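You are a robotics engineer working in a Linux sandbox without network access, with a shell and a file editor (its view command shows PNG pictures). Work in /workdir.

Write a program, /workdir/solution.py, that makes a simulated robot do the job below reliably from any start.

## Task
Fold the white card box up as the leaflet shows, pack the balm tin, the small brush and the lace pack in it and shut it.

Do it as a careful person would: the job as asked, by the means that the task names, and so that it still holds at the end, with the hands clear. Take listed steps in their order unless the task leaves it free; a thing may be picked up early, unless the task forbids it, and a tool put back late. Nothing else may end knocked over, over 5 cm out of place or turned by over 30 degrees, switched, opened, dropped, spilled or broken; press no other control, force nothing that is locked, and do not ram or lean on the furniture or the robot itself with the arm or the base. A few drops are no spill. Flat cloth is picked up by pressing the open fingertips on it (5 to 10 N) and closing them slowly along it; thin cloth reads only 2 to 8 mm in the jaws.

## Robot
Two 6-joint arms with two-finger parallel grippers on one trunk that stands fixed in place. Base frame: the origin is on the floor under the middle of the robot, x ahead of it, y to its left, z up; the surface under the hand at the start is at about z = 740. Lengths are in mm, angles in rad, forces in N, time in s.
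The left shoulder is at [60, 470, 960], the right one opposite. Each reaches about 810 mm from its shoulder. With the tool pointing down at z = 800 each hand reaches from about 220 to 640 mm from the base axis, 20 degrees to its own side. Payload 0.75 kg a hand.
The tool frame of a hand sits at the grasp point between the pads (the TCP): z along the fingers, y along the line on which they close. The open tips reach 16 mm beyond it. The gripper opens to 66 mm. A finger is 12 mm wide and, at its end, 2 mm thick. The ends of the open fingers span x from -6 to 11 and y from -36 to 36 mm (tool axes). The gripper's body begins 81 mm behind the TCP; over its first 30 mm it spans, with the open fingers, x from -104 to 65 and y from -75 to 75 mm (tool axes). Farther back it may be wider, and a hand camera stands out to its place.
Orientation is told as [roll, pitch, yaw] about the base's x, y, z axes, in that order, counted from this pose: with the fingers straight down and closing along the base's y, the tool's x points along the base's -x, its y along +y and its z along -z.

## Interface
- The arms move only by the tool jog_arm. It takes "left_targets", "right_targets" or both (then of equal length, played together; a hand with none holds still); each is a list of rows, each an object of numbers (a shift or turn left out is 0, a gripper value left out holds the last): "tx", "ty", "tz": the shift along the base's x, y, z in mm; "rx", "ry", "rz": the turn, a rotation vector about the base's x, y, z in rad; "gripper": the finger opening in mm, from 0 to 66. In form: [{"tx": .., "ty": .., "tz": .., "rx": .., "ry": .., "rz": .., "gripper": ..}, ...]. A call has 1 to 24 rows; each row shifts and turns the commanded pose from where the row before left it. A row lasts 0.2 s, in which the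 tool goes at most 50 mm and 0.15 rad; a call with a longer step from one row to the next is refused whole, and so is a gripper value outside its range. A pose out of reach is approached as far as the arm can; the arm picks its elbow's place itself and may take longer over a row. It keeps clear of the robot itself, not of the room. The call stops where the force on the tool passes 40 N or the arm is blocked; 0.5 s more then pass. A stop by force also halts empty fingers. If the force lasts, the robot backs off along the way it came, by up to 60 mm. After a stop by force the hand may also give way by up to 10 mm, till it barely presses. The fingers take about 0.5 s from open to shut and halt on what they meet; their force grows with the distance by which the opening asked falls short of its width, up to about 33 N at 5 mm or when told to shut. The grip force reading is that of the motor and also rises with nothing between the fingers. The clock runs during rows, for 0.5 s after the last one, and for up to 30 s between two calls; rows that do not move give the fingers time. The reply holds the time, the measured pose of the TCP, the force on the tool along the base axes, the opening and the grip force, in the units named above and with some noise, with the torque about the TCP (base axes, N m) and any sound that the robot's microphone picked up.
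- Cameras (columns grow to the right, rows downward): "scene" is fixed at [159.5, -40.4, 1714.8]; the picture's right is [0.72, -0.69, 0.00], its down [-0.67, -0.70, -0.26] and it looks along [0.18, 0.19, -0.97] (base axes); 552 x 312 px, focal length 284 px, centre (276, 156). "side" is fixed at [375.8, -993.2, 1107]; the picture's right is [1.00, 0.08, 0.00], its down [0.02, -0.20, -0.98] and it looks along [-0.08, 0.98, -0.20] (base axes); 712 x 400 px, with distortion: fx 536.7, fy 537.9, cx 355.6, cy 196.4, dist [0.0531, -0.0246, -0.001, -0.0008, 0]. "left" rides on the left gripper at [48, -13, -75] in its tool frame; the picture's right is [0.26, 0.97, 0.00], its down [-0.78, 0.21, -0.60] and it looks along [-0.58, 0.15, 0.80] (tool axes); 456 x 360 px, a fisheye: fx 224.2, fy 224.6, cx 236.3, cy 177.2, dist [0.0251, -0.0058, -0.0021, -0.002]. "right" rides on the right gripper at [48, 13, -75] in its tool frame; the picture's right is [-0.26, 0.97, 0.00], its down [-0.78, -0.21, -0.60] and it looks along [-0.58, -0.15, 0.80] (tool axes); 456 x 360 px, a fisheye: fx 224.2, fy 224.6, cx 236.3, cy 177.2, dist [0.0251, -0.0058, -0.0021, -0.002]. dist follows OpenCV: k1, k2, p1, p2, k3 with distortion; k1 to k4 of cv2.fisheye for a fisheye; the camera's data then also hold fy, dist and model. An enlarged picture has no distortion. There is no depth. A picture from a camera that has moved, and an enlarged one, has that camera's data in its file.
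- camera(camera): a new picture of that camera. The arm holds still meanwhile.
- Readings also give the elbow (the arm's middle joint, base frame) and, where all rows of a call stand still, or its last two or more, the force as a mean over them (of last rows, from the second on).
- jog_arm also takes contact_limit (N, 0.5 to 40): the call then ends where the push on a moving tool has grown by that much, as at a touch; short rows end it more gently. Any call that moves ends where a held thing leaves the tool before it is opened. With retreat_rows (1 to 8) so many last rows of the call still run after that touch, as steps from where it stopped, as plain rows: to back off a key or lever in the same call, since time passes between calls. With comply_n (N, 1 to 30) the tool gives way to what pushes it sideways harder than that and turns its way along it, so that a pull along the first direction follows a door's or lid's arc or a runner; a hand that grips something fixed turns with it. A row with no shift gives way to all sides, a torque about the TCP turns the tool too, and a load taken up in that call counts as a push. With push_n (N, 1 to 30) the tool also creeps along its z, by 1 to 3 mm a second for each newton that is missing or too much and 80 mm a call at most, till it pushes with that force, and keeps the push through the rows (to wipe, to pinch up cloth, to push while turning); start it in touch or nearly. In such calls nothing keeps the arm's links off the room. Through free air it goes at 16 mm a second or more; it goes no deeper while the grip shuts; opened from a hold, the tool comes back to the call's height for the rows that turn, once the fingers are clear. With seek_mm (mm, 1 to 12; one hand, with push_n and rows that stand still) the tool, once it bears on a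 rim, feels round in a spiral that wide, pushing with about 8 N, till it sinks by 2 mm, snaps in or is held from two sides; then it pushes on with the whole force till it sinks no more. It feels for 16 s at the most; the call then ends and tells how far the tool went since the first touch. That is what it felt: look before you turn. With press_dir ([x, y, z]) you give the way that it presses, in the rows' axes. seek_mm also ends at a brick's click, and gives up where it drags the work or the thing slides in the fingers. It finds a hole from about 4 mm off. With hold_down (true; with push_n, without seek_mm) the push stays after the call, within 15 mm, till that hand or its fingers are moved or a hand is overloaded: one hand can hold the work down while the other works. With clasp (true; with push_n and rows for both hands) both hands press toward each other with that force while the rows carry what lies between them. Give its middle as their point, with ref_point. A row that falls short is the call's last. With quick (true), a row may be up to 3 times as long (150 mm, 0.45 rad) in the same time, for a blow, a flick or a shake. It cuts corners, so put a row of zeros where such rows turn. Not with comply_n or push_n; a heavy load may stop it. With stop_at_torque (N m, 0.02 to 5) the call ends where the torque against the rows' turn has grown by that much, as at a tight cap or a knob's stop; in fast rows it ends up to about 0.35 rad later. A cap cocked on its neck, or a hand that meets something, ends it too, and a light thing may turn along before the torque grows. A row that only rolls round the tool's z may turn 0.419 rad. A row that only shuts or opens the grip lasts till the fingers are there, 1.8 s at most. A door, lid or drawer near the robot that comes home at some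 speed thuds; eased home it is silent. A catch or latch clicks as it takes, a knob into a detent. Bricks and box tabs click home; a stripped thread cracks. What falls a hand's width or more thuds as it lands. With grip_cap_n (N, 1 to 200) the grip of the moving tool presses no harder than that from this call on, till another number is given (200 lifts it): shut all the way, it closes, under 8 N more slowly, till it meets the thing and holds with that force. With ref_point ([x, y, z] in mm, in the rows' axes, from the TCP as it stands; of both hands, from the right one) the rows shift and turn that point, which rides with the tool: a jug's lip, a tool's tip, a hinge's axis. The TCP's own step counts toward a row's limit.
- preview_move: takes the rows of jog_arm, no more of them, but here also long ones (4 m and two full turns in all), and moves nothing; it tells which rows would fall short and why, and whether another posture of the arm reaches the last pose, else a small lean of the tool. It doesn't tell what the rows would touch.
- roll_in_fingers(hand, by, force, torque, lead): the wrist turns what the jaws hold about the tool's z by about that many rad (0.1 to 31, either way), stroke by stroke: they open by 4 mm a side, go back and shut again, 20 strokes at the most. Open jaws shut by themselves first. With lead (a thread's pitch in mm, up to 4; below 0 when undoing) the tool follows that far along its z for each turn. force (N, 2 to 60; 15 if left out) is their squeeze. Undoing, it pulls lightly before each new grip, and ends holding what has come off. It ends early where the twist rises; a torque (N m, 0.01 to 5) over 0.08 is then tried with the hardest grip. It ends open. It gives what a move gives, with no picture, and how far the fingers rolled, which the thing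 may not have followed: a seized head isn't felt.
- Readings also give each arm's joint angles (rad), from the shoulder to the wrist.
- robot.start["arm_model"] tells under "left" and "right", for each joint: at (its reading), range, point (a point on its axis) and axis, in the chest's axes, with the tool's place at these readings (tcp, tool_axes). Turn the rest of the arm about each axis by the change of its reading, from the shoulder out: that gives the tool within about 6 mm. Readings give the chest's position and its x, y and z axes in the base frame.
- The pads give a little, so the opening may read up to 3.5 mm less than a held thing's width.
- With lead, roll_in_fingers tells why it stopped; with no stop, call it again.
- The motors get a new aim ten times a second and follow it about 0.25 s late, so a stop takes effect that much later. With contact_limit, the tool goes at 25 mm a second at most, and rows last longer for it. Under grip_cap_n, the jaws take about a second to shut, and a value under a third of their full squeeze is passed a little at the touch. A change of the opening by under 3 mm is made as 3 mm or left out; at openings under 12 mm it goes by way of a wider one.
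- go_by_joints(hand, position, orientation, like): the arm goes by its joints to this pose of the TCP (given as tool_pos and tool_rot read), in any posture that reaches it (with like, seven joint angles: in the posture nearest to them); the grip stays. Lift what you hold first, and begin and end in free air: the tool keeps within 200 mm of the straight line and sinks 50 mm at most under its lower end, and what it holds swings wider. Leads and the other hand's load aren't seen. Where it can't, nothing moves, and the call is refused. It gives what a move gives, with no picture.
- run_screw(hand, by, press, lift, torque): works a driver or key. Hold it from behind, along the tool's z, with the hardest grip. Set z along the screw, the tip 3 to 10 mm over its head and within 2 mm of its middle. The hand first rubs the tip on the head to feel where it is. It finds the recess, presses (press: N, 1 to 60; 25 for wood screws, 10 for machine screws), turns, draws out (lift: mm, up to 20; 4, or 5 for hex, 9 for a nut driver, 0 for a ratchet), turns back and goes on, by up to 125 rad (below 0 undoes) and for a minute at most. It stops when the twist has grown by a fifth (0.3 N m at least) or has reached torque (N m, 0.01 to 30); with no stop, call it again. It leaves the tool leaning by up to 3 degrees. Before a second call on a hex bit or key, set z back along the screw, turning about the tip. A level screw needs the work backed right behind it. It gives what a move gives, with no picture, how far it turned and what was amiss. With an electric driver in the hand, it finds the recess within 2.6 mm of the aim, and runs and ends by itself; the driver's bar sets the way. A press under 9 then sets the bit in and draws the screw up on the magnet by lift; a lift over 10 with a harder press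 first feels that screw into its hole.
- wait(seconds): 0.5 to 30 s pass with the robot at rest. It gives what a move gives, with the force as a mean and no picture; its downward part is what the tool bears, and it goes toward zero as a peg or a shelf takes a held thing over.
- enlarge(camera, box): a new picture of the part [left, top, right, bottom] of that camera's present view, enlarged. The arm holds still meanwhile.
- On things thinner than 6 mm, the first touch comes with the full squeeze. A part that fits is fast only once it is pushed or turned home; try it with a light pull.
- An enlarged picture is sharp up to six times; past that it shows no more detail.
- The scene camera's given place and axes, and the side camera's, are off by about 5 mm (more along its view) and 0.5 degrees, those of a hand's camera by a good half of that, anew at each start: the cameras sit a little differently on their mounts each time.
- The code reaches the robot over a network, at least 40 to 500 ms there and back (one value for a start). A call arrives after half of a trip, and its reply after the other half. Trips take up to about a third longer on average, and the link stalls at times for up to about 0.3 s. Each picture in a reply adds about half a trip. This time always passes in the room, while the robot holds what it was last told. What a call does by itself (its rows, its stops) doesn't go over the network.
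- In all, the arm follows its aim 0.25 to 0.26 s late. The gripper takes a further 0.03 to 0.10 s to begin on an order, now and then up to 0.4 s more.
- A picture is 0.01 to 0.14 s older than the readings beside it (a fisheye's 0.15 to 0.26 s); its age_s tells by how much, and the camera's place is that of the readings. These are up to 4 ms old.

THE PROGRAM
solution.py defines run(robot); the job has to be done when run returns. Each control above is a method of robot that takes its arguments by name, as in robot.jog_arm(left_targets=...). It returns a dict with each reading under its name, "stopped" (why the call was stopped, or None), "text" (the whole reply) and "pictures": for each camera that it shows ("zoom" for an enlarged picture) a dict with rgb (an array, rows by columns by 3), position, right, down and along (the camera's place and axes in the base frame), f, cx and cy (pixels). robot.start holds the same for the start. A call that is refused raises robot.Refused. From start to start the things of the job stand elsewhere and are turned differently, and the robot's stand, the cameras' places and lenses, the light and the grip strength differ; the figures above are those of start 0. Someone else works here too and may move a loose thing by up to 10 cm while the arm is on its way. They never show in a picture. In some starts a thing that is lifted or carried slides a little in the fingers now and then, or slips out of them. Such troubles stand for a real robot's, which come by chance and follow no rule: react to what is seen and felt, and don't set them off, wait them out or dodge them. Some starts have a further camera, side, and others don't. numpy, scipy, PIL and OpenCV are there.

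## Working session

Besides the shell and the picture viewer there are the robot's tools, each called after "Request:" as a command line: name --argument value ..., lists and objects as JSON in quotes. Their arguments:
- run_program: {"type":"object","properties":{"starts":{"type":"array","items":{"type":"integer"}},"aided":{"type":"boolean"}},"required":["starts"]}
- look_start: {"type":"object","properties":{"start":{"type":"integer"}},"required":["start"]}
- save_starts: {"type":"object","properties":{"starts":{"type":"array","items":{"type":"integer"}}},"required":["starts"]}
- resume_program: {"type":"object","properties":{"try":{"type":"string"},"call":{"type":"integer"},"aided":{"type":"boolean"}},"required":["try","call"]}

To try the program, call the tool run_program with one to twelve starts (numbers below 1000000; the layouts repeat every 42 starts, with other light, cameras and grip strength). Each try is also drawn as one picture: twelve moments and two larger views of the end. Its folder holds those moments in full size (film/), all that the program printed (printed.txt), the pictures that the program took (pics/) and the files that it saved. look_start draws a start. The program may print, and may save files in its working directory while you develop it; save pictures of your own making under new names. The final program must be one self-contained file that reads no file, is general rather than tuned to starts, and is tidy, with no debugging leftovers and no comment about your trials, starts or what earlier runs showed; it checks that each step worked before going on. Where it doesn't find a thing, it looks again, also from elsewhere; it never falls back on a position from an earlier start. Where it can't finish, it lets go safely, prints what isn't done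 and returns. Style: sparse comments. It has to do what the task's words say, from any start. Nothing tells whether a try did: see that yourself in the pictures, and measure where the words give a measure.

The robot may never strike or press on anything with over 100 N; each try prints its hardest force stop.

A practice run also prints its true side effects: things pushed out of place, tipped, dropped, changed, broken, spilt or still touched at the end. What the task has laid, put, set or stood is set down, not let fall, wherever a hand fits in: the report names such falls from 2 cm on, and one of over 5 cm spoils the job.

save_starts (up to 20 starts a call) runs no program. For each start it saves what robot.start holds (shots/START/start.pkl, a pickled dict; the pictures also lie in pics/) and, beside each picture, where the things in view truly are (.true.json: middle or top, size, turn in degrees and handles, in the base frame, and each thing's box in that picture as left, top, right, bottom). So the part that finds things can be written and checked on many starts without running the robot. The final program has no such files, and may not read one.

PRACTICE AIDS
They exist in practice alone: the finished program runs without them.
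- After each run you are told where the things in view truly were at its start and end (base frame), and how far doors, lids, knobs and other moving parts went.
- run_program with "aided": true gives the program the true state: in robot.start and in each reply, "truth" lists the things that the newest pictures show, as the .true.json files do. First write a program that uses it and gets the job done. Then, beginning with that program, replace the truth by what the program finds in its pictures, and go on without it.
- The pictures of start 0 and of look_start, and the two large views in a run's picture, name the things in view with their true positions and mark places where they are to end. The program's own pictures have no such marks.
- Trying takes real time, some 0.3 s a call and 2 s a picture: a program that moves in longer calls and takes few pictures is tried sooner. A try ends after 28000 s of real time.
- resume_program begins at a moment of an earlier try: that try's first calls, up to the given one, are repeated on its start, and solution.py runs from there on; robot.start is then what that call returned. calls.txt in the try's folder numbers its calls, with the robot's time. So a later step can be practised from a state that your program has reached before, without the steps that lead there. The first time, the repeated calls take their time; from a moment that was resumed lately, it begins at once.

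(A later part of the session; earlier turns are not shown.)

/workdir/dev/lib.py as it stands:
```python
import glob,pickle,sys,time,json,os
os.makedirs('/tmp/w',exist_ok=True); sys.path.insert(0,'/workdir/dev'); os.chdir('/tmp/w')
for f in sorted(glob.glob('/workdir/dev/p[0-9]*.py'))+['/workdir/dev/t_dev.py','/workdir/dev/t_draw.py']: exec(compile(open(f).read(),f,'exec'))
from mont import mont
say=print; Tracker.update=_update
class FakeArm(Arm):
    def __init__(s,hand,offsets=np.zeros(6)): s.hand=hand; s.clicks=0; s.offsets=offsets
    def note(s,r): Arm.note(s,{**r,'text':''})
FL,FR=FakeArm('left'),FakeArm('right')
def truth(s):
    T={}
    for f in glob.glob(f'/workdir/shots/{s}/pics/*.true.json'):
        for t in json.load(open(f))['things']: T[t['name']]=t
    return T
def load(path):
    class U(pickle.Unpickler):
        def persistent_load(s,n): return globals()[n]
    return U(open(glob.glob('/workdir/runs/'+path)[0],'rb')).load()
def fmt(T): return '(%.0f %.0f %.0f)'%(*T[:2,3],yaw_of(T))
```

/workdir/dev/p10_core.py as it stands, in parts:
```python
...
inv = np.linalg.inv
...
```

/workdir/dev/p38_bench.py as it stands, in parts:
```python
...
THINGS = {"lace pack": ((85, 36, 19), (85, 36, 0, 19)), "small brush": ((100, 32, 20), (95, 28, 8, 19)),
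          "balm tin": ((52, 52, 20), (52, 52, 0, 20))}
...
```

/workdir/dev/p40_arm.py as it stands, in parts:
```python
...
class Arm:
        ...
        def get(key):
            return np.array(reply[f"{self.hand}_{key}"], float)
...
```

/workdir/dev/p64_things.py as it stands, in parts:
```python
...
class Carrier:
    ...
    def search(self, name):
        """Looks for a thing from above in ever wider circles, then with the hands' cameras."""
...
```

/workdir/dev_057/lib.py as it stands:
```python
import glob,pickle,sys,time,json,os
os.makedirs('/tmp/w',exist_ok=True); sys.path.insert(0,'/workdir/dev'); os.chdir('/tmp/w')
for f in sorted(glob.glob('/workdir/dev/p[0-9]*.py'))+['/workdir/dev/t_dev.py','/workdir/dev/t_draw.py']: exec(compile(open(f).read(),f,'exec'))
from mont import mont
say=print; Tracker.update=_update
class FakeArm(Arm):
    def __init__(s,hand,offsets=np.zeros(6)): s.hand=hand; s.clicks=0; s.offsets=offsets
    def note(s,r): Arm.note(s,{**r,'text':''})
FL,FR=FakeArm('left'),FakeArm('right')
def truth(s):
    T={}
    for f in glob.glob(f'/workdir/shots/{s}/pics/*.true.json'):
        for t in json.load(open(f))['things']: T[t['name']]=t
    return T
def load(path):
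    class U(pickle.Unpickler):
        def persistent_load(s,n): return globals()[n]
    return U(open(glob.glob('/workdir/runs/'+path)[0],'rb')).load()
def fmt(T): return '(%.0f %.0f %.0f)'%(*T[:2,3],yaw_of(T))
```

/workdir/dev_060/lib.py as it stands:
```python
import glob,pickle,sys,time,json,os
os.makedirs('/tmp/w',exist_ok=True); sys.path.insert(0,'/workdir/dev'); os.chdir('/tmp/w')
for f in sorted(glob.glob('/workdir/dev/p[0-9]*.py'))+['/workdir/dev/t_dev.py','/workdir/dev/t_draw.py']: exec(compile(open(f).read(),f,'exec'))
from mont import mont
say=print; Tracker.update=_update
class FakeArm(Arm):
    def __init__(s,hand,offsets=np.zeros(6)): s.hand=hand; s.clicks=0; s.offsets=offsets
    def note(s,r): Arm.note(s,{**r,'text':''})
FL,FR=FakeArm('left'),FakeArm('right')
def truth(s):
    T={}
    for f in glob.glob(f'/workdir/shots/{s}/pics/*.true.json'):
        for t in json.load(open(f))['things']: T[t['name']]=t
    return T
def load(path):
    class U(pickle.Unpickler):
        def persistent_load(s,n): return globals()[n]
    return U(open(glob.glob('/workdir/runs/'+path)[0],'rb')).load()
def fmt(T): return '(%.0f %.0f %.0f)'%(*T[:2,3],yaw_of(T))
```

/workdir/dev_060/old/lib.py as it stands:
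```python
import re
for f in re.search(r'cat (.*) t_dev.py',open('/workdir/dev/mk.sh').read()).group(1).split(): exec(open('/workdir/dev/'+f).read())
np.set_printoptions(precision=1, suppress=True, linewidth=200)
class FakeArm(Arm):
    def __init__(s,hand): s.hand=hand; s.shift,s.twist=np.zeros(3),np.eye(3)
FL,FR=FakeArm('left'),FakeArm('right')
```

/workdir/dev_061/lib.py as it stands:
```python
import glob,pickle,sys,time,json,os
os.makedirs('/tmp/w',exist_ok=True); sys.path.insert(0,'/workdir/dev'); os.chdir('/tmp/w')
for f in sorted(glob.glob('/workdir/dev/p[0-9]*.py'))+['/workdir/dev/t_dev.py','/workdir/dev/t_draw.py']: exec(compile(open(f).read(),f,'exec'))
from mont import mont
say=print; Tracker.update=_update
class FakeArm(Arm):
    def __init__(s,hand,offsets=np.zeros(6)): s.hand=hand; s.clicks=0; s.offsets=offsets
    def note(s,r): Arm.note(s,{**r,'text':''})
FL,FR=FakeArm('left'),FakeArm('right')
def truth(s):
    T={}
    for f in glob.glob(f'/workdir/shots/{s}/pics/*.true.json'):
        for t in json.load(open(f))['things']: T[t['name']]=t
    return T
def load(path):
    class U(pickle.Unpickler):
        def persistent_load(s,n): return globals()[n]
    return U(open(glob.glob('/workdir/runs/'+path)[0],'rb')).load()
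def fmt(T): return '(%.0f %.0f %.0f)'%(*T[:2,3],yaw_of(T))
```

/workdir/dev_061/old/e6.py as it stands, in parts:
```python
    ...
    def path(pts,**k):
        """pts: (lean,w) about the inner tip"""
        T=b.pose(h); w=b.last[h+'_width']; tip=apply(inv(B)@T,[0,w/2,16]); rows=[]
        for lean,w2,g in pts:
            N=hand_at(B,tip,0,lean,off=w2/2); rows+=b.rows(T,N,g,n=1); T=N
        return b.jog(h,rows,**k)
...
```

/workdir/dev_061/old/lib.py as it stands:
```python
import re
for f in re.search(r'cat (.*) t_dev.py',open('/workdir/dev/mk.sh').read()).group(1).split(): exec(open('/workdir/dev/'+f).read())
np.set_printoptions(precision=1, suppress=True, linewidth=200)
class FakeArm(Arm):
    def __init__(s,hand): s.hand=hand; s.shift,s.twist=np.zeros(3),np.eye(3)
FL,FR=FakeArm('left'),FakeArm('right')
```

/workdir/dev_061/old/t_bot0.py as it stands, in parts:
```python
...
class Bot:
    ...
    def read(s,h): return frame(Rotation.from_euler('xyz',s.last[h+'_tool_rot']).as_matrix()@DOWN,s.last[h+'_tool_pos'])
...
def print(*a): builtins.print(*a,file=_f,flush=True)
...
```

```bash
cd /workdir/dev; cat > d59.py <<'E'
exec(open('/workdir/dev/lib.py').read())
import re
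for d in sorted(glob.glob('/workdir/runs/'+sys.argv[1])):
    if not os.path.exists(d+'/log.pkl'): continue
    out=open(d+'/out.txt').read()
    L=pickle.load(open(d+'/log.pkl','rb'))
    m=re.search(r'MARK packed (\d+)',out)
    if not m: continue
    i0=int(m.group(1))
    ks=[i for i in range(i0,len(L)) if [x.get('gripper') for x in L[i][1]['kw'].get('right_targets') or []][-1:]==[18]]
    if not ks: continue
    k=ks[0]; P0=inv(L[k-1][1]['true']['pose'])
    s=[]
    for i in (k-1,k,k+1,k+2,k+3,k+4,k+5):
        r=L[i][1]; A=r['true']['ang']
        s.append('%2.0f/%2.0f y%+3.0f z%2.0f'%(A['back'],A['lid'],(P0@r['true']['pose'])[1,3],r['true']['tb'][2]-741.4))
    a=FakeArm('left'); a.note(L[k-1][1])
    print(d[-11:],k,' | '.join(s),a.force.round(), (P0@a.pose)[:3,3].round())
    if len(sys.argv)>2:
        for i in range(k-1,k+10):
            T={t['name']:t for t in L[i][1]['truth']}
            print(i,[(n[:5],np.round(T[n]['centre'])) for n in THINGS if n in T],L[i][1]['true']['tb'])
E
python3 d59.py '06[12]_*'; python3 d59.py 062_start56 1
```

```text
062_start56 1794 91/17 y +0 z 1 | 90/13 y -4 z 1 | 90/12 y -7 z 1 | 90/14 y -3 z 4 | 91/12 y -1 z23 | 91/13 y -2 z26 | 91/14 y -1 z27 [-5.  7.  3.] [-7. 72. 74.]
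1793 [('lace ', array([344.,  29., 753.])), ('small', array([346., -18., 753.])), ('balm ', array([422.,  19., 753.]))] (371.0, 6.0, 742.0, -2.0, 0)
1794 [('lace ', array([343.,  25., 753.])), ('small', array([345., -21., 753.])), ('balm ', array([421.,  14., 753.]))] (370.0, 2.0, 742.0, -1.0, 0)
1795 [('lace ', array([344.,  23., 753.])), ('small', array([346., -23., 753.])), ('balm ', array([421.,  13., 753.]))] (371.0, -1.0, 742.0, -1.0, 0)
1796 [('lace ', array([343.,  27., 757.])), ('small', array([345., -19., 756.])), ('balm ', array([421.,  17., 757.]))] (370.0, 3.0, 745.0, -2.0, 3)
1797 [('lace ', array([342.,  26., 782.])), ('small', array([345., -20., 775.])), ('balm ', array([420.,  19., 771.]))] (368.0, 5.0, 764.0, 1.0, 11)
1798 [('lace ', array([343.,  25., 786.])), ('small', array([347., -21., 781.])), ('balm ', array([420.,  19., 770.]))] (368.0, 4.0, 767.0, 2.0, 13)
1799 [('lace ', array([342.,  27., 786.])), ('small', array([345., -19., 782.])), ('balm ', array([419.,  19., 770.]))] (367.0, 5.0, 768.0, 0.0, 13)
1800 [('lace ', array([343.,  28., 787.])), ('small', array([346., -18., 783.])), ('balm ', array([423.,  19., 769.]))] (367.0, 6.0, 768.0, 0.0, 13)
1801 [('lace ', array([342.,  28., 787.])), ('small', array([344., -18., 783.])), ('balm ', array([422.,  19., 769.]))] (366.0, 6.0, 768.0, -1.0, 13)
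1802 [('lace ', array([341.,  29., 752.])), ('small', array([343., -18., 753.])), ('balm ', array([427.,  15., 753.]))] (367.0, 5.0, 741.0, -1.0, 0)
1803 [('lace ', array([341.,  30., 752.])), ('small', array([343., -17., 753.])), ('balm ', array([427.,  15., 753.]))] (367.0, 5.0, 741.0, -1.0, 0)Traceback (most recent call last):
  File "/workdir/dev/d59.py", line 17, in <module>
    a=FakeArm('left'); a.note(L[k-1][1])
                       ~~~~~~^^^^^^^^^^^
  File "<string>", line 8, in note
  File "/workdir/dev/p40_arm.py", line 18, in note
    self.read = frame(Rotation.from_euler("xyz", get("tool_rot")).as_matrix() @ DOWN, get("tool_pos"))
                                                 ~~~^^^^^^^^^^^^
  File "/workdir/dev/p40_arm.py", line 17, in get
    return np.array(reply[f"{self.hand}_{key}"], float)
                    ~~~~~^^^^^^^^^^^^^^^^^^^^^^
KeyError: 'left_tool_rot'
```

```bash
cd /workdir/dev; python3 - <<'E'
s=open('d59.py').read()
s=s.replace("a.note(L[k-1][1])","a.note([L[j][1] for j in range(k) if 'left_tool_rot' in L[j][1]][-1])")
open('d59.py','w').write(s)
E
python3 d59.py '06[12]_*'; cat p40_arm.py
```

```text
061_start15 1891 87/28 y -0 z 1 | 85/26 y -4 z-0 | 85/25 y -5 z-0 | 87/24 y -3 z-0 | 90/23 y +2 z-0 | 90/23 y +3 z-0 | 90/23 y +3 z-0 [-2.  3.  3.] [ 4. 76. 75.]
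061_start18 1761 90/18 y +0 z 1 | 90/15 y -4 z-0 | 90/17 y -2 z-0 | 90/20 y +2 z-0 | 90/23 y +5 z 1 | 90/23 y +5 z 1 | 90/23 y +4 z-0 [-6.  5.  3.] [ 0. 75. 73.]
061_start19 1757 90/19 y -0 z-0 | 90/16 y -5 z-0 | 90/16 y -4 z-0 | 90/20 y -1 z-0 | 90/23 y +2 z 1 | 90/24 y +2 z-0 | 90/24 y +2 z-0 [-4.  4.  2.] [11. 75. 83.]
061_start23 1587 90/21 y +0 z-0 | 90/18 y -5 z-0 | 90/16 y -6 z-0 | 90/20 y -3 z-0 | 90/23 y +0 z-0 | 90/23 y +0 z-0 | 90/23 y +0 z-0 [-4.  6.  3.] [-6. 68. 72.]
061_start24 1990 89/23 y +0 z 1 | 87/21 y -5 z-0 | 90/21 y -1 z-0 | 90/21 y +1 z-0 | 90/23 y +3 z-0 | 90/23 y +3 z-0 | 90/22 y +2 z-0 [-2.  3.  2.] [ 8. 76. 77.]
061_start25 1877 90/26 y +0 z-0 | 90/26 y +0 z-0 | 90/26 y +0 z-0 | 90/26 y +0 z-0 | 90/26 y +0 z-0 | 90/26 y +0 z-0 | 90/26 y +0 z-0 [-2.  2.  4.] [ 5. 70. 79.]
061_start26 1894 90/23 y +0 z 1 | 89/21 y -5 z-0 | 89/20 y -5 z-0 | 90/21 y -2 z-0 | 90/26 y +3 z 1 | 90/26 y +3 z 1 | 90/26 y +3 z 1 [-0.  3.  1.] [ 3. 69. 77.]
061_start27 1695 91/20 y -0 z-0 | 90/16 y -5 z-0 | 90/16 y -6 z-0 | 91/18 y -4 z-0 | 91/24 y +3 z 1 | 91/24 y +2 z-0 | 90/23 y +2 z-0 [2. 0. 1.] [13. 75. 83.]
061_start29 1907 91/22 y +0 z-0 | 90/18 y -4 z-0 | 90/16 y -6 z-0 | 90/20 y -2 z-0 | 91/23 y +1 z 1 | 91/24 y +1 z 1 | 90/24 y +1 z 1 [0. 2. 2.] [ 1. 71. 76.]
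061_start30 1905 90/24 y -0 z 1 | 90/21 y -6 z-0 | 90/19 y -8 z-0 | 90/23 y -3 z-0 | 90/27 y +1 z 1 | 90/27 y +2 z 1 | 90/27 y +1 z 1 [1. 2. 2.] [ 4. 68. 76.]
061_start31 1917 84/33 y +0 z-0 | 84/33 y +0 z-0 | 84/33 y +0 z-0 | 84/33 y -1 z-0 | 85/32 y +0 z-0 | 86/31 y +1 z-0 | 86/31 y +1 z-0 [0. 1. 3.] [ 9. 73. 81.]
061_start32 1798 90/21 y +0 z 1 | 90/17 y -6 z-0 | 90/20 y -4 z 1 | 90/23 y -1 z-0 | 90/26 y +4 z 1 | 90/25 y +2 z 1 | 90/25 y +2 z 1 [-4.  7.  5.] [ 1. 70. 78.]
062_start42 2002 90/19 y +0 z 1 | 90/17 y -5 z 1 | 90/15 y -7 z-0 | 90/20 y -3 z 1 | 90/24 y +2 z 1 | 90/24 y +1 z 1 | 90/23 y +0 z-0 [-3.  6.  2.] [-7. 73. 72.]
062_start52 1748 90/18 y +0 z-0 | 90/14 y -5 z-0 | 90/14 y -6 z-0 | 90/19 y +0 z-0 | 90/21 y +1 z 1 | 90/22 y +2 z-0 | 90/20 y +0 z 1 [-3.  6.  3.] [ 2. 71. 80.]
062_start54 1935 90/21 y +0 z 1 | 90/17 y -4 z-0 | 90/18 y -3 z-0 | 91/22 y +0 z-0 | 91/23 y +2 z-0 | 91/24 y +2 z 1 | 91/24 y +2 z 1 [-5.  7.  3.] [15. 73. 89.]
062_start56 1794 91/17 y +0 z 1 | 90/13 y -4 z 1 | 90/12 y -7 z 1 | 90/14 y -3 z 4 | 91/12 y -1 z23 | 91/13 y -2 z26 | 91/14 y -1 z27 [-5.  7.  3.] [-7. 72. 74.]
062_start59 1883 82/36 y -0 z-0 | 82/36 y -0 z-0 | 82/36 y -0 z-0 | 82/36 y -0 z-0 | 82/36 y -0 z-0 | 82/36 y -0 z-0 | 82/36 y -0 z-0 [2. 0. 3.] [18. 80. 93.]
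062_start66 1894 90/18 y +0 z-0 | 89/16 y -4 z-0 | 90/15 y -1 z-0 | 90/18 y +1 z-0 | 90/21 y +4 z-0 | 90/21 y +4 z-0 | 90/20 y +3 z-0 [-3.  6.  4.] [ 8. 79. 78.]
062_start68 1835 90/23 y +0 z-0 | 90/20 y -5 z-0 | 90/20 y -4 z-0 | 90/22 y -3 z-0 | 90/26 y +1 z 1 | 90/27 y +3 z 1 | 90/26 y +1 z 1 [-4.  6.  3.] [ 2. 70. 76.]
062_start75 1749 88/24 y +0 z-0 | 86/22 y -5 z-0 | 87/21 y -4 z-0 | 90/21 y +1 z-0 | 90/23 y +4 z-0 | 90/23 y +4 z-0 | 90/23 y +4 z-0 [-6.  5.  3.] [-8. 73. 71.]
062_start76 1735 90/16 y +0 z 1 | 90/12 y -5 z 1 | 90/11 y -7 z-0 | 90/13 y +0 z 7 | 90/22 y +3 z-0 | 90/22 y +4 z-0 | 90/22 y +3 z-0 [-1.  4.  3.] [-2. 73. 76.]
062_start79 1857 87/27 y -0 z-0 | 87/27 y -0 z-0 | 87/27 y +0 z-0 | 87/27 y +0 z-0 | 89/26 y +2 z-0 | 90/26 y +3 z-0 | 90/26 y +3 z-0 [-6.  4.  4.] [-1. 71. 77.]
062_start80 1889 88/23 y +0 z-0 | 87/21 y -5 z-0 | 87/20 y -6 z-0 | 90/20 y -2 z-0 | 90/20 y -1 z-0 | 90/20 y -1 z-0 | 90/20 y -1 z-0 [-5.  6.  3.] [17. 81. 88.]
def stance(K, at, lean=0.0, pitch=0.0, flip=False, side=0.0):
    """Fingertip frame, closing along K's x and leaning toward it; the point side mm along the jaws is put at at."""
    R = turn(EY, lean) @ turn(EX, pitch) @ turn(EZ, -90) @ DOWN
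    return K @ frame(R @ turn(EZ, 180 * flip), vec(*at) - side * R[:, 1])


class Arm:
    """One arm. Its poses are frames midway between the fingertips, with the joints' offsets taken out."""

    def __init__(self, robot, hand, offsets):
        self.robot, self.hand, self.offsets, self.clicks = robot, hand, offsets, 0
        self.note(robot.start)
        self.lens = self.mount = self.other = None

    def note(self, reply):
        def get(key):
            return np.array(reply[f"{self.hand}_{key}"], float)
        self.read = frame(Rotation.from_euler("xyz", get("tool_rot")).as_matrix() @ DOWN, get("tool_pos"))
        self.joints = get("joint angles")[[0, 1, 3, 4, 5, 6]]
        self.force, self.width, self.squeeze = get("ft_force"), float(get("width")), float(get("grasp_force"))
        self.clicks += reply["text"].partition("heard")[2].split("\n")[0].count("click")

    def true(self, read):
        return chain(self.hand, self.joints + self.offsets)[0] @ inv(chain(self.hand, self.joints)[0]) @ read

    @property
    def pose(self):
        return self.true(self.read) @ TIP

    def solve(self, T):
        return joints_for(self.hand, T @ inv(TIP))

    def raw(self, T, near):
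        """What the readings tell when the fingertips are at T, and the joints' true angles there."""
        q = nearest_wrist(self.solve(T), near)
        return chain(self.hand, q - self.offsets)[0] @ inv(chain(self.hand, q)[0]) @ T @ inv(TIP), q

    def picture(self):
        """A picture lags behind the readings, so the arm comes to rest first."""
        self.note(self.robot.wait(seconds=0.5))
        return View(self.robot.camera(camera=self.hand)["pictures"][self.hand])

    def send(self, rows, **options):
        for i in range(0, len(rows), 24):
            reply = self.robot.jog_arm(**{self.hand + "_targets": rows[i:i + 24]}, **options)
            self.note(reply)
            self.other.note(reply)
            if reply["stopped"]:
                return False
        return True

    def play(self, poses, grips=None, start=None, step=38.0, swing=7.0, **options):
        """Through these poses in one go, counted from start (else from where the hand is)."""
        A, rows = self.pose if start is None else start, []
        P, q = self.raw(A, self.joints)
        for i, B in enumerate(poses):
            far, angle = gap(A, B)
            count = int(max(far / step, angle / swing)) + 1
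            for k in range(count):
                Q, q = self.raw(between(A, B, (k + 1) / count), q)
                move = np.r_[Q[:3, 3] - P[:3, 3], log_rot(Q[:3, :3] @ P[:3, :3].T)]
                parts = int(max(np.linalg.norm(move[:3]) / 49, np.linalg.norm(move[3:]) / 0.148)) + 1
                row = dict(zip(("tx", "ty", "tz", "rx", "ry", "rz"), map(float, move / parts)))
                if grips is not None and grips[i] is not None:
                    row["gripper"] = float(np.clip(grips[i], 0, 66))
                rows, P = rows + [row] * parts, Q
            A = B
        return self.send(rows, **options)

    def go(self, T, grip=None, within=1.5, tries=4, **options):
        """To a pose in free air, correcting till it is there."""
        T, stops = self.tipped(T, 594), 0
        for _ in range(tries):
            stops += not self.play([T], [grip], **options)
            if stops > 1:
                return False
            far, angle = gap(self.pose, T)
            if far < within and angle < within / 2:
                break
        return gap(self.pose, T)[0] < max(8, within)

    def loaded(self):
        return self.width > 8 and self.squeeze > 5

    def nudge(self, by, grip=None, **options):
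        return self.play([frame(p=by) @ self.pose], [grip], **options)

    def grip(self, width, cap=200):
        return self.send([{"gripper": float(width)}], grip_cap_n=cap)

    def tipped(self, T, span=562.0):
        """T, leant toward the shoulder about its fingertips as far as the reach asks for."""
        axis = unit(np.cross(T[:3, 3] - SHOULDER[self.hand], EZ))
        for angle in range(0, 50, 2):
            leant = about(turn(axis, angle), T[:3, 3]) @ T
            if np.linalg.norm(apply(leant, -216 * EZ) - SHOULDER[self.hand]) < span:
                break
        return leant

    def strain(self, poses):
        """How awkward runs of poses are for the joints: 0 if easy, over 10 if they can't be done."""
        poses = np.asarray(poses)
        q = self.solve(poses)
        q[..., 3::2] = np.unwrap(q[..., 3::2], axis=-2)
        room = np.minimum(q - JOINT_LOW, JOINT_HIGH - q).min((-1, -2))
        wrist = poses[..., :3, 3] - 216 * poses[..., :3, 2]
        span = np.linalg.norm(wrist - SHOULDER[self.hand], axis=-1).max(-1)
        trunk = np.linalg.norm((abs(wrist) - TRUNK).clip(0), axis=-1).min(-1)
        worst = np.max([(0.35 - room) / 0.3, (0.45 - q[..., 4].min(-1)) / 0.4, (span - 555) / 45, (84 - trunk) / 14], 0)
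        return 10 * worst.clip(0) ** 2 + 50 * (worst - 1).clip(0)

    def travel(self, T, grip=None, height=TABLE + 130, within=4.0, load=np.zeros((1, 3))):
        """Up, across by the joints' way, and down to T; higher where that tilts the load (points in the tips' frame)."""
        first, top = (self.tipped(raised(P, max(0, height - P[2, 3])), 590) for P in (self.pose, T))
        poses = [first]
        start, end = nearest_wrist(self.solve(first), self.joints), self.solve(top)
        count = int(abs(end - start).max() / 0.35) + 1
        for k in range(1, count):
            R = chain(self.hand, start + (end - start) * k / count)[0][:3, :3]
            dip = (load @ T[2, :3]).min() - (load @ R[2]).min()
            poses.append(frame(R, between(first, top, k / count)[:3, 3] + max(0, dip) * EZ))
        self.play(poses + [top], [None] + [grip] * len(poses))
        if gap(self.pose, top)[0] > 30 and not self.go(top, grip, 15):
            raise Stuck(f"the {self.hand} arm is held up on its way")
        return self.go(T, grip, within)

    def press(self, force, most=50.0, over=None):
        """Down in small steps till the reading has that force; with a frame given, the tips are kept over it."""
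        while self.force[2] < force and most > 0:
            step = float(np.clip((force + 1 - self.force[2]) / (4 if self.force[2] < 7 else 6), 0.7, 4.0))
            most -= step
            x, y = (0, 0) if over is None else ((over - self.pose)[:2, 3] / 2).clip(-1.5, 1.5)
            if not self.send([{"tx": float(x), "ty": float(y), "tz": -step}]):
                return False
        if self.force[2] > force + 7:
            self.send([{"tz": float(self.force[2] - force - 3) / 6}])
        return most > 0

    def slide(self, T, force):
        """Along the table to T, keeping up the press."""
        for _ in range(int(gap(self.pose, T)[0] / 25 + gap(self.pose, T)[1] / 8) + 4):
            far, angle = gap(self.pose, T)
            if far < 3 and angle < 1.5:
                break
            B = between(self.pose, T, 1 / max(1, far / 25, angle / 8))
            B[2, 3] = self.pose[2, 3] + np.clip((self.force[2] - force) / 4, -2, 3)
            if not self.play([B], step=9, swing=3):
                return False
        return True
```

```bash
cd /workdir/dev; cat p45_body.py; cat > d60.py <<'E'
exec(open('/workdir/dev/lib.py').read())
import re
for d in sorted(glob.glob('/workdir/runs/'+sys.argv[1])):
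    if not os.path.exists(d+'/log.pkl'): continue
    out=open(d+'/out.txt').read()
    L=pickle.load(open(d+'/log.pkl','rb'))
    m=re.search(r'MARK packed (\d+)',out)
    if not m: continue
    i0=int(m.group(1))
    ks=[i for i in range(i0,len(L)) if [x.get('gripper') for x in L[i][1]['kw'].get('right_targets') or []][-1:]==[18]]
    if not ks: continue
    k=ks[0]
    s=[]
    for i in range(k-1,k+12):
        r=L[i][1]; T={SHORT_.get(t['name']):t.get('now') for t in r['truth']} if 0 else None
        names=[t['name'] for t in r['truth']]
        A=r['true']['ang']
        s.append('%3.0f:%s'%(A['back']+A['lid'],'%2.0f'%A['flap'] if 'white card box lid flap' in names else '--'))
    print(d[-11:],k,' '.join(s))
E
python3 d60.py '06[12]_*'
```

```text
def block(x, y, h, step=14.0):
    axes = [np.linspace(a, b, int(np.ceil((b - a) / step)) + 1) for a, b in (x, y, (-h[1], -h[0]))]
    P = np.stack(np.meshgrid(*axes), -1).reshape(-1, 3)
    return P[((P == P.min(0)) | (P == P.max(0))).any(1)]


BODY = np.vstack([block((-30, 30), (-75, 75), (97, 121)), block((-112, -30), (-24, 24), (106, 158)),
                  block((30, 68), (-36, 36), (76, 120)), block((-36, 36), (-36, 36), (121, 250), 20)])


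def gripper(opening):
    """Points on the gripper's surface, in the fingertip frame."""
    h = np.arange(0, 97, 8.0)
    wide, thick = np.interp(h, (0, 20, 62), (5, 10, 30)), np.interp(h, (0, 62), (2, 26))
    fingers = [np.stack([a * wide, b * (opening / 2 + c * thick), -h], 1)
               for a in (-1, 0, 1) for b in (-1, 1) for c in (0, 1)]
    return np.vstack(fingers + [BODY])


061_start15 1891 114:-- 111:-- 110:-- 111:-- 113:-- 114:-- 114:-- 114:-- 114:-- 114:-- 114:-- 114:-- 114:--
061_start18 1761 109:-- 105:-- 108:-- 111:-- 114:-- 114:-- 113:-- 114:-- 112:-- 112:-- 113:-- 113:-- 124:--
061_start19 1757 109:-- 106:-- 107:-- 110:-- 114:-- 114:-- 114:-- 114:-- 114:-- 114:-- 116:-- 115:-- 115:--
061_start23 1587 112:-- 108:-- 107:-- 110:-- 113:-- 114:-- 114:-- 113:-- 112:-- 112:-- 114:-- 114:-- 123:--
061_start24 1990 112:-- 108:-- 110:-- 112:-- 114:-- 114:-- 113:-- 111:-- 111:-- 113:-- 112:-- 112:-- 119:--
061_start25 1877 116:-- 116:-- 116:-- 116:-- 116:-- 116:-- 116:-- 116:-- 116:-- 117:-- 117:-- 126:-- 137:64
061_start26 1894 113:-- 110:-- 109:-- 112:-- 117:-- 116:-- 116:-- 116:-- 116:-- 116:-- 117:-- 117:-- 117:--
061_start27 1695 111:-- 107:-- 106:-- 109:-- 115:-- 114:-- 114:-- 113:-- 111:-- 111:-- 112:-- 110:-- 110:--
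061_start29 1907 113:-- 108:-- 106:-- 111:-- 114:-- 114:-- 114:-- 113:-- 113:-- 113:-- 116:-- 114:-- 114:--
061_start30 1905 115:-- 111:-- 109:-- 114:-- 118:-- 118:-- 118:-- 116:-- 116:-- 116:-- 118:-- 117:-- 117:--
061_start31 1917 117:-- 117:-- 117:-- 117:-- 117:-- 117:-- 117:-- 117:-- 117:-- 117:-- 117:-- 117:-- 117:--
061_start32 1798 112:-- 108:-- 110:-- 113:-- 117:-- 116:-- 116:-- 114:-- 114:-- 114:-- 116:-- 114:-- 114:--
062_start42 2002 110:-- 107:-- 106:-- 110:-- 115:-- 114:-- 114:-- 114:-- 114:-- 116:-- 114:-- 122:-- 133:64
062_start52 1748 109:-- 105:-- 104:-- 110:-- 112:-- 112:-- 110:-- 111:-- 110:-- 120:-- 130:64 139:64 140:64
062_start54 1935 111:-- 108:-- 108:-- 112:-- 114:-- 115:-- 114:-- 114:-- 112:-- 114:-- 113:-- 121:-- 134:64
062_start56 1794 107:-- 104:-- 102:-- 104:-- 103:-- 104:-- 105:-- 110:-- 110:-- 109:-- 116:-- 129:65 138:65
062_start59 1883 119:-- 119:-- 119:-- 119:-- 119:-- 119:-- 119:-- 119:-- 118:-- 124:-- 132:61 138:61 138:61
062_start66 1894 108:-- 104:-- 106:-- 108:-- 112:-- 111:-- 111:-- 110:-- 109:-- 111:-- 109:-- 118:-- 129:63
062_start68 1835 113:-- 110:-- 111:-- 113:-- 116:-- 118:-- 116:-- 115:-- 115:-- 117:-- 117:-- 124:-- 136:64
062_start75 1749 111:-- 108:-- 108:-- 111:-- 113:-- 114:-- 114:-- 114:-- 114:-- 114:-- 122:-- 132:63 140:63
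062_start76 1735 106:-- 103:-- 101:-- 103:-- 112:-- 113:-- 112:-- 111:-- 109:-- 111:-- 117:-- 130:65 140:65
062_start79 1857 114:-- 114:-- 114:-- 114:-- 115:-- 115:-- 115:-- 115:-- 115:-- 116:-- 116:-- 124:-- 136:65
062_start80 1889 112:-- 108:-- 107:-- 109:-- 111:-- 110:-- 110:-- 109:-- 108:-- 110:-- 110:-- 118:-- 129:64
```

```bash
cd /workdir/dev; sed -n 1,62p p20_blank.py; grep -h "^END" /workdir/runs/06[12]_*/out.txt | sed 's/front=.*back=/back=/; s/sideR=[0-9]* fearR=[0-9]* bearR=[0-9]*//; s/sideL=[0-9]* fearL=[0-9]* bearL=[0-9]*//' | cut -c1-170
```

```text
# The blank in its own frame: origin in the middle of the floor panel, lid toward +y, z up.
HALF = 1.5


def mirrored(half):
    return half + [(-x, y) for x, y in half[::-1]]


def blank_panels():
    """name: (parent, point on the crease, crease axis, outline)"""
    panels = {
        "floor": (None, (0, 0), (1, 0), mirrored([(91.5, -71.5), (91.5, 71.5)])),
        "front": ("floor", (0, -71.5), (-1, 0), mirrored([(93.5, -120.5), (93.5, -71.5)])),
        "top": ("front", (0, -120.5), (-1, 0), mirrored([(89.5, -127.4), (89.5, -120.5)])),
        "inner": ("top", (0, -127.4), (-1, 0), mirrored(
            [(33, -175), (35, -177.7), (66.3, -177.7), (68.3, -175), (86.5, -175), (89.5, -127.4)])),
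        "back": ("floor", (0, 71.5), (1, 0), mirrored([(92, 71.5), (92, 120.6)])),
        "lid": ("back", (0, 120.6), (1, 0), mirrored([(87.2, 120.6), (87.2, 253.6)])),
        "flap": ("lid", (0, 253.6), (1, 0), mirrored([(81.5, 253.6), (71, 294)])),
    }
    for tag, s in (("R", 1), ("L", -1)):
        def side(pts):
            return [(s * x, y) for x, y in pts[::s]]
        panels["side" + tag] = ("floor", (91.5 * s, 0), (0, -s),
                                side([(91.5, -68.2), (141, -68.2), (141, 68.2), (91.5, 68.2)]))
        panels["fear" + tag] = ("side" + tag, (0, -68.2), (-1, 0),
                                side([(95.3, -127.7), (129, -127.7), (139, -108), (139, -68.2), (95.3, -68.2)]))
        panels["bear" + tag] = ("side" + tag, (0, 68.2), (1, 0),
                                side([(95.3, 68.2), (139, 68.2), (139, 105.5), (129.5, 124), (95.3, 124)]))
        panels["wing" + tag] = ("lid", (87.2 * s, 0), (0, -s),
                                side([(87.2, 127), (96, 128.7), (103.8, 133.7), (111.4, 142), (121.3, 156.7),
                                      (128.5, 172.4), (128.5, 231.2), (87.2, 246.6)]))
    return panels


PANELS = blank_panels()
NAMES = list(PANELS)
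HINGES = NAMES[1:]
INDEX = {n: i for i, n in enumerate(NAMES)}
PARENT = np.array([INDEX.get(PANELS[n][0], 0) for n in NAMES])
SLOTS = [[(s * x, y) for x, y in [(32, -67.3), (32, -62.8), (68.8, -62.8), (68.8, -67.3)][::s]] for s in (1, -1)]


def panel_frames(angles):
    """Flat blank coordinates to the box frame, for each panel."""
    out = [np.eye(4)]
    for name in HINGES:
        parent, point, axis, _ = PANELS[name]
        out.append(out[INDEX[parent]] @ about(turn((*axis, 0), angles.get(name, 0.0)), vec(*point, 0)))
    return np.array(out)


def carried_by(name):
    kids = [n for n in NAMES if PANELS[n][0] == name]
    return [INDEX[name]] + [i for k in kids for i in carried_by(k)]


def label_map():
    labels = np.full((1000, 600), 255, np.uint8)
    for i, outline in enumerate([PANELS[n][3] for n in NAMES]):
        cv2.fillPoly(labels, [np.round((np.array(outline) + (150, 190)) * 32).astype(np.int32)], i, shift=4)
    return labels
END back=88 lid=95 flap=85  wingR=88  wingL=95 | 375 10 741 -7 0 [-30.2  24.5  10.5] [-31.1 -26.   11.5] [53.5 15.6 11.5]
END back=88 lid=94 flap=86  wingR=89  wingL=93 | 378 -19 741 0 0 [-32.   22.   10.5] [-27.  -28.   11.5] [49.  13.  11.5]
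END back=90 lid=92 flap=88  wingR=91  wingL=96 | 333 45 741 1 0 [-31.5  26.6  10.5] [-25.4 -21.6  11.5] [54.2 13.1 11.5]
END back=90 lid=92 flap=89  wingR=90  wingL=95 | 370 -24 741 -2 0 [-29.8  23.   10.5] [-31.1 -26.1  11.5] [51.6 12.8 11.5]
END back=88 lid=94 flap=86  wingR=91  wingL=95 | 347 -14 741 -9 0 [-28.2  31.   10.5] [-20.2 -13.3  11.5] [54.  23.7 11.5]
END back=89 lid=92 flap=88  wingR=93  wingL=96 | 366 -15 741 -1 0 [-31.4  25.5  10.5] [-21.6 -21.4  11.5] [50.7 15.9 11.5]
END back=88 lid=94 flap=86  wingR=88  wingL=93 | 318 22 741 3 0 [-30.9  41.7  10.5] [-12.3  -6.4  11.5] [55.7 30.1 11.5]
END back=88 lid=93 flap=87  wingR=91  wingL=95 | 369 -13 741 1 0 [-30.5  30.5  10.5] [-24.3 -19.6  11.5] [50.4 20.1 11.5]
END back=88 lid=94 flap=86  wingR=89  wingL=93 | 368 -5 741 -1 0 [-26.4  25.5  10.5] [-27.5 -31.5  11.5] [48.8 11.9 11.5]
END back=87 lid=93 flap=87  wingR=88  wingL=95 | 362 -14 741 1 0 [-31.5  26.6  10.5] [-22.4 -24.6  11.5] [45.3 15.2 11.5]
END back=88 lid=93 flap=86  wingR=90  wingL=95 | 392 9 741 -7 0 [-32.4  26.2  10.5] [-28.  -26.6  11.5] [46.3 16.8 11.5]
END back=88 lid=94 flap=86  wingR=90  wingL=94 | 365 -22 741 -2 0 [-31.   28.9  10.5] [-23.2 -22.8  11.5] [49.2 23.7 11.5]
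END back=87 lid=93 flap=87  wingR=91  wingL=95 | 365 -16 741 -16 0 [-30.5  26.6  10.5] [-22.4 -19.9  11.5] [51.8 19.  11.5]
END back=89 lid=93 flap=87  wingR=92  wingL=95 | 307 -63 741 0 0 [-27.   31.   10.5] [-24.  -19.   11.5] [49.  19.  11.5]
END back=90 lid=92 flap=88  wingR=88  wingL=95 | 361 -23 741 -1 0 [-28.5  28.5  10.5] [-21.6 -22.4  11.5] [49.7 18.9 11.5]
END back=86 lid=80 flap=93  wingR=95  wingL=94 | 352 -20 741 -4 0 [-26.8  25.2  10.5] [-22.5 -22.6  11.5] [59.2 13.2 11.5]
END back=87 lid=93 flap=87  wingR=89  wingL=94 | 371 15 741 -17 0 [-34.3  33.4  10.5] [-28.9 -18.3  11.5] [49.7 15.2 11.5]
END back=88 lid=94 flap=86  wingR=88  wingL=94 | 364 -13 741 -1 0 [-32.5  27.4  10.5] [-19.6 -23.3  11.5] [48.7 17.9 11.5]
END back=87 lid=93 flap=87  wingR=88  wingL=93 | 366 -23 741 -1 0 [-33.5  28.4  10.5] [-19.6 -23.3  11.5] [46.8 11.8 11.5]
END back=87 lid=90 flap=89  wingR=88  wingL=97 | 373 -33 741 -8 0 [-29.6  24.1  10.5] [-33.4 -20.9  11.5] [51.  18.3 11.5]
END back=87 lid=93 flap=87  wingR=90  wingL=95 | 371 -14 741 -2 0 [-29.   27.   10.5] [-23.2 -22.8  11.5] [51.4 16.8 11.5]
END  | 480 229 741 8 0 [ -34.7 -268.8    7.5] [ -19.4 -382.     8.5] [-235.  -400.2    8.5]
END back=87 lid=92 flap=87  wingR=92  wingL=96 | 369 3 741 -9 0 [-30.4  25.6  10.5] [-20.4 -24.5  11.5] [52.9 17.5 11.5]
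END back=88 lid=94 flap=85  wingR=91  wingL=94 | 372 -24 741 -12 0 [-25.8  25.2  10.5] [-22.  -26.2  11.5] [51.6 17.1 11.5]
```

```bash
cd /workdir/dev; cat > d61.py <<'E'
exec(open('/workdir/dev/lib.py').read())
import re
for d in sorted(glob.glob('/workdir/runs/'+sys.argv[1])):
    if not os.path.exists(d+'/log.pkl'): continue
    out=open(d+'/out.txt').read()
    L=pickle.load(open(d+'/log.pkl','rb'))
    m=re.search(r'MARK packed (\d+)',out)
    if not m: continue
    i0=int(m.group(1))
    ks=[i for i in range(i0,len(L)) if [x.get('gripper') for x in L[i][1]['kw'].get('right_targets') or []][-1:]==[25]]
    print(d[-11:],[(k,L[k][1]['right_width'],L[k][1]['right_grasp_force']) for k in ks])
E
python3 d61.py '06[12]_*'; timeout 400 python3 d45.py 2>&1 | tail -12
```

```text
061_start15 [(1900, 25.0, 0.2), (1901, 25.0, 0.1)]
061_start18 [(1770, 25.4, 0.1)]
061_start19 [(1766, 25.4, 0.5), (1767, 25.2, 0.1)]
061_start23 [(1596, 25.2, 0.3)]
061_start24 [(1998, 24.9, 0.0), (1999, 24.9, 0.0)]
061_start25 [(1885, 24.6, 0.1)]
061_start26 [(1903, 25.1, 1.0), (1904, 25.1, 0.0)]
061_start27 [(1704, 24.7, 0.7), (1705, 24.7, 0.6)]
061_start29 [(1916, 24.8, 0.1), (1917, 24.8, 0.4), (1964, 24.5, 0.1)]
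061_start30 [(1914, 25.5, 0.4), (1915, 25.5, 0.0)]
061_start31 [(1926, 25.5, 0.5), (1927, 25.5, 0.1)]
061_start32 [(1807, 25.6, 0.7), (1808, 25.2, 0.2), (1856, 25.2, 0.0), (1920, 25.2, 0.1), (1921, 25.2, 0.0)]
062_start42 [(2010, 24.8, 0.6), (2011, 24.8, 0.2)]
062_start52 [(1754, 24.8, 0.2), (1755, 24.8, 0.4)]
062_start54 [(1943, 25.2, 0.0), (1944, 25.1, 0.1)]
062_start56 [(1800, 26.8, 11.5), (1801, 26.6, 11.1), (1867, 25.4, 0.0), (1868, 25.4, 0.0)]
062_start59 [(1889, 25.4, 0.1), (1890, 25.4, 0.1)]
062_start66 [(1902, 25.2, 0.6), (1903, 25.2, 0.3)]
062_start68 [(1843, 25.5, 0.2), (1844, 25.5, 0.7)]
062_start75 [(1757, 24.8, 0.0)]
062_start76 [(1743, 24.7, 0.6)]
062_start79 [(1865, 25.1, 0.0), (1866, 25.1, 0.0)]
062_start80 [(1897, 24.8, 0.1), (1898, 24.8, 0.1)]
lace pack 82 low [('0.88', 'start11', '1584', '4'), ('0.88', 'start20', '1828', '11'), ('0.89', 'start11', '1541', '4'), ('0.89', 'start25', '1771', '3'), ('0.89', 'start25', '1855', '3'), ('0.89', 'start8', '1771', '5'), ('0.9', 'start1', '1777', '5')] maxerr 12
  false [0.35, 0.35, 0.35, 0.36]  unmasked [('0.3', 'start8', '1656'), ('0.3', 'start9', '1541'), ('0.31', 'start26', '1694'), ('0.31', 'start35', '1694')]
small brush 123 low [('0.69', 'start26', '1774', '10'), ('0.72', 'start20', '1828', '9'), ('0.76', 'start28', '1702', '8'), ('0.77', 'start16', '1698', '8'), ('0.77', 'start16', '1795', '8'), ('0.77', 'start16', '2012', '9'), ('0.77', 'start16', '2058', '9')] maxerr 11
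  false []  unmasked []
balm tin 41 low [('0.71', 'start26', '1774', '13'), ('0.73', 'start31', '1874', '3'), ('0.76', 'start17', '1822', '3'), ('0.76', 'start4', '1718', '8'), ('0.77', 'start3', '1576', '4'), ('0.77', 'start30', '1882', '5'), ('0.77', 'start32', '1773', '6')] maxerr 13
  false [0.32, 0.32, 0.32, 0.33]  unmasked [('0.28', 'start3', '1481'), ('0.28', 'start35', '1694'), ('0.28', 'start35', '1740'), ('0.28', 'start39', '1755')]
```

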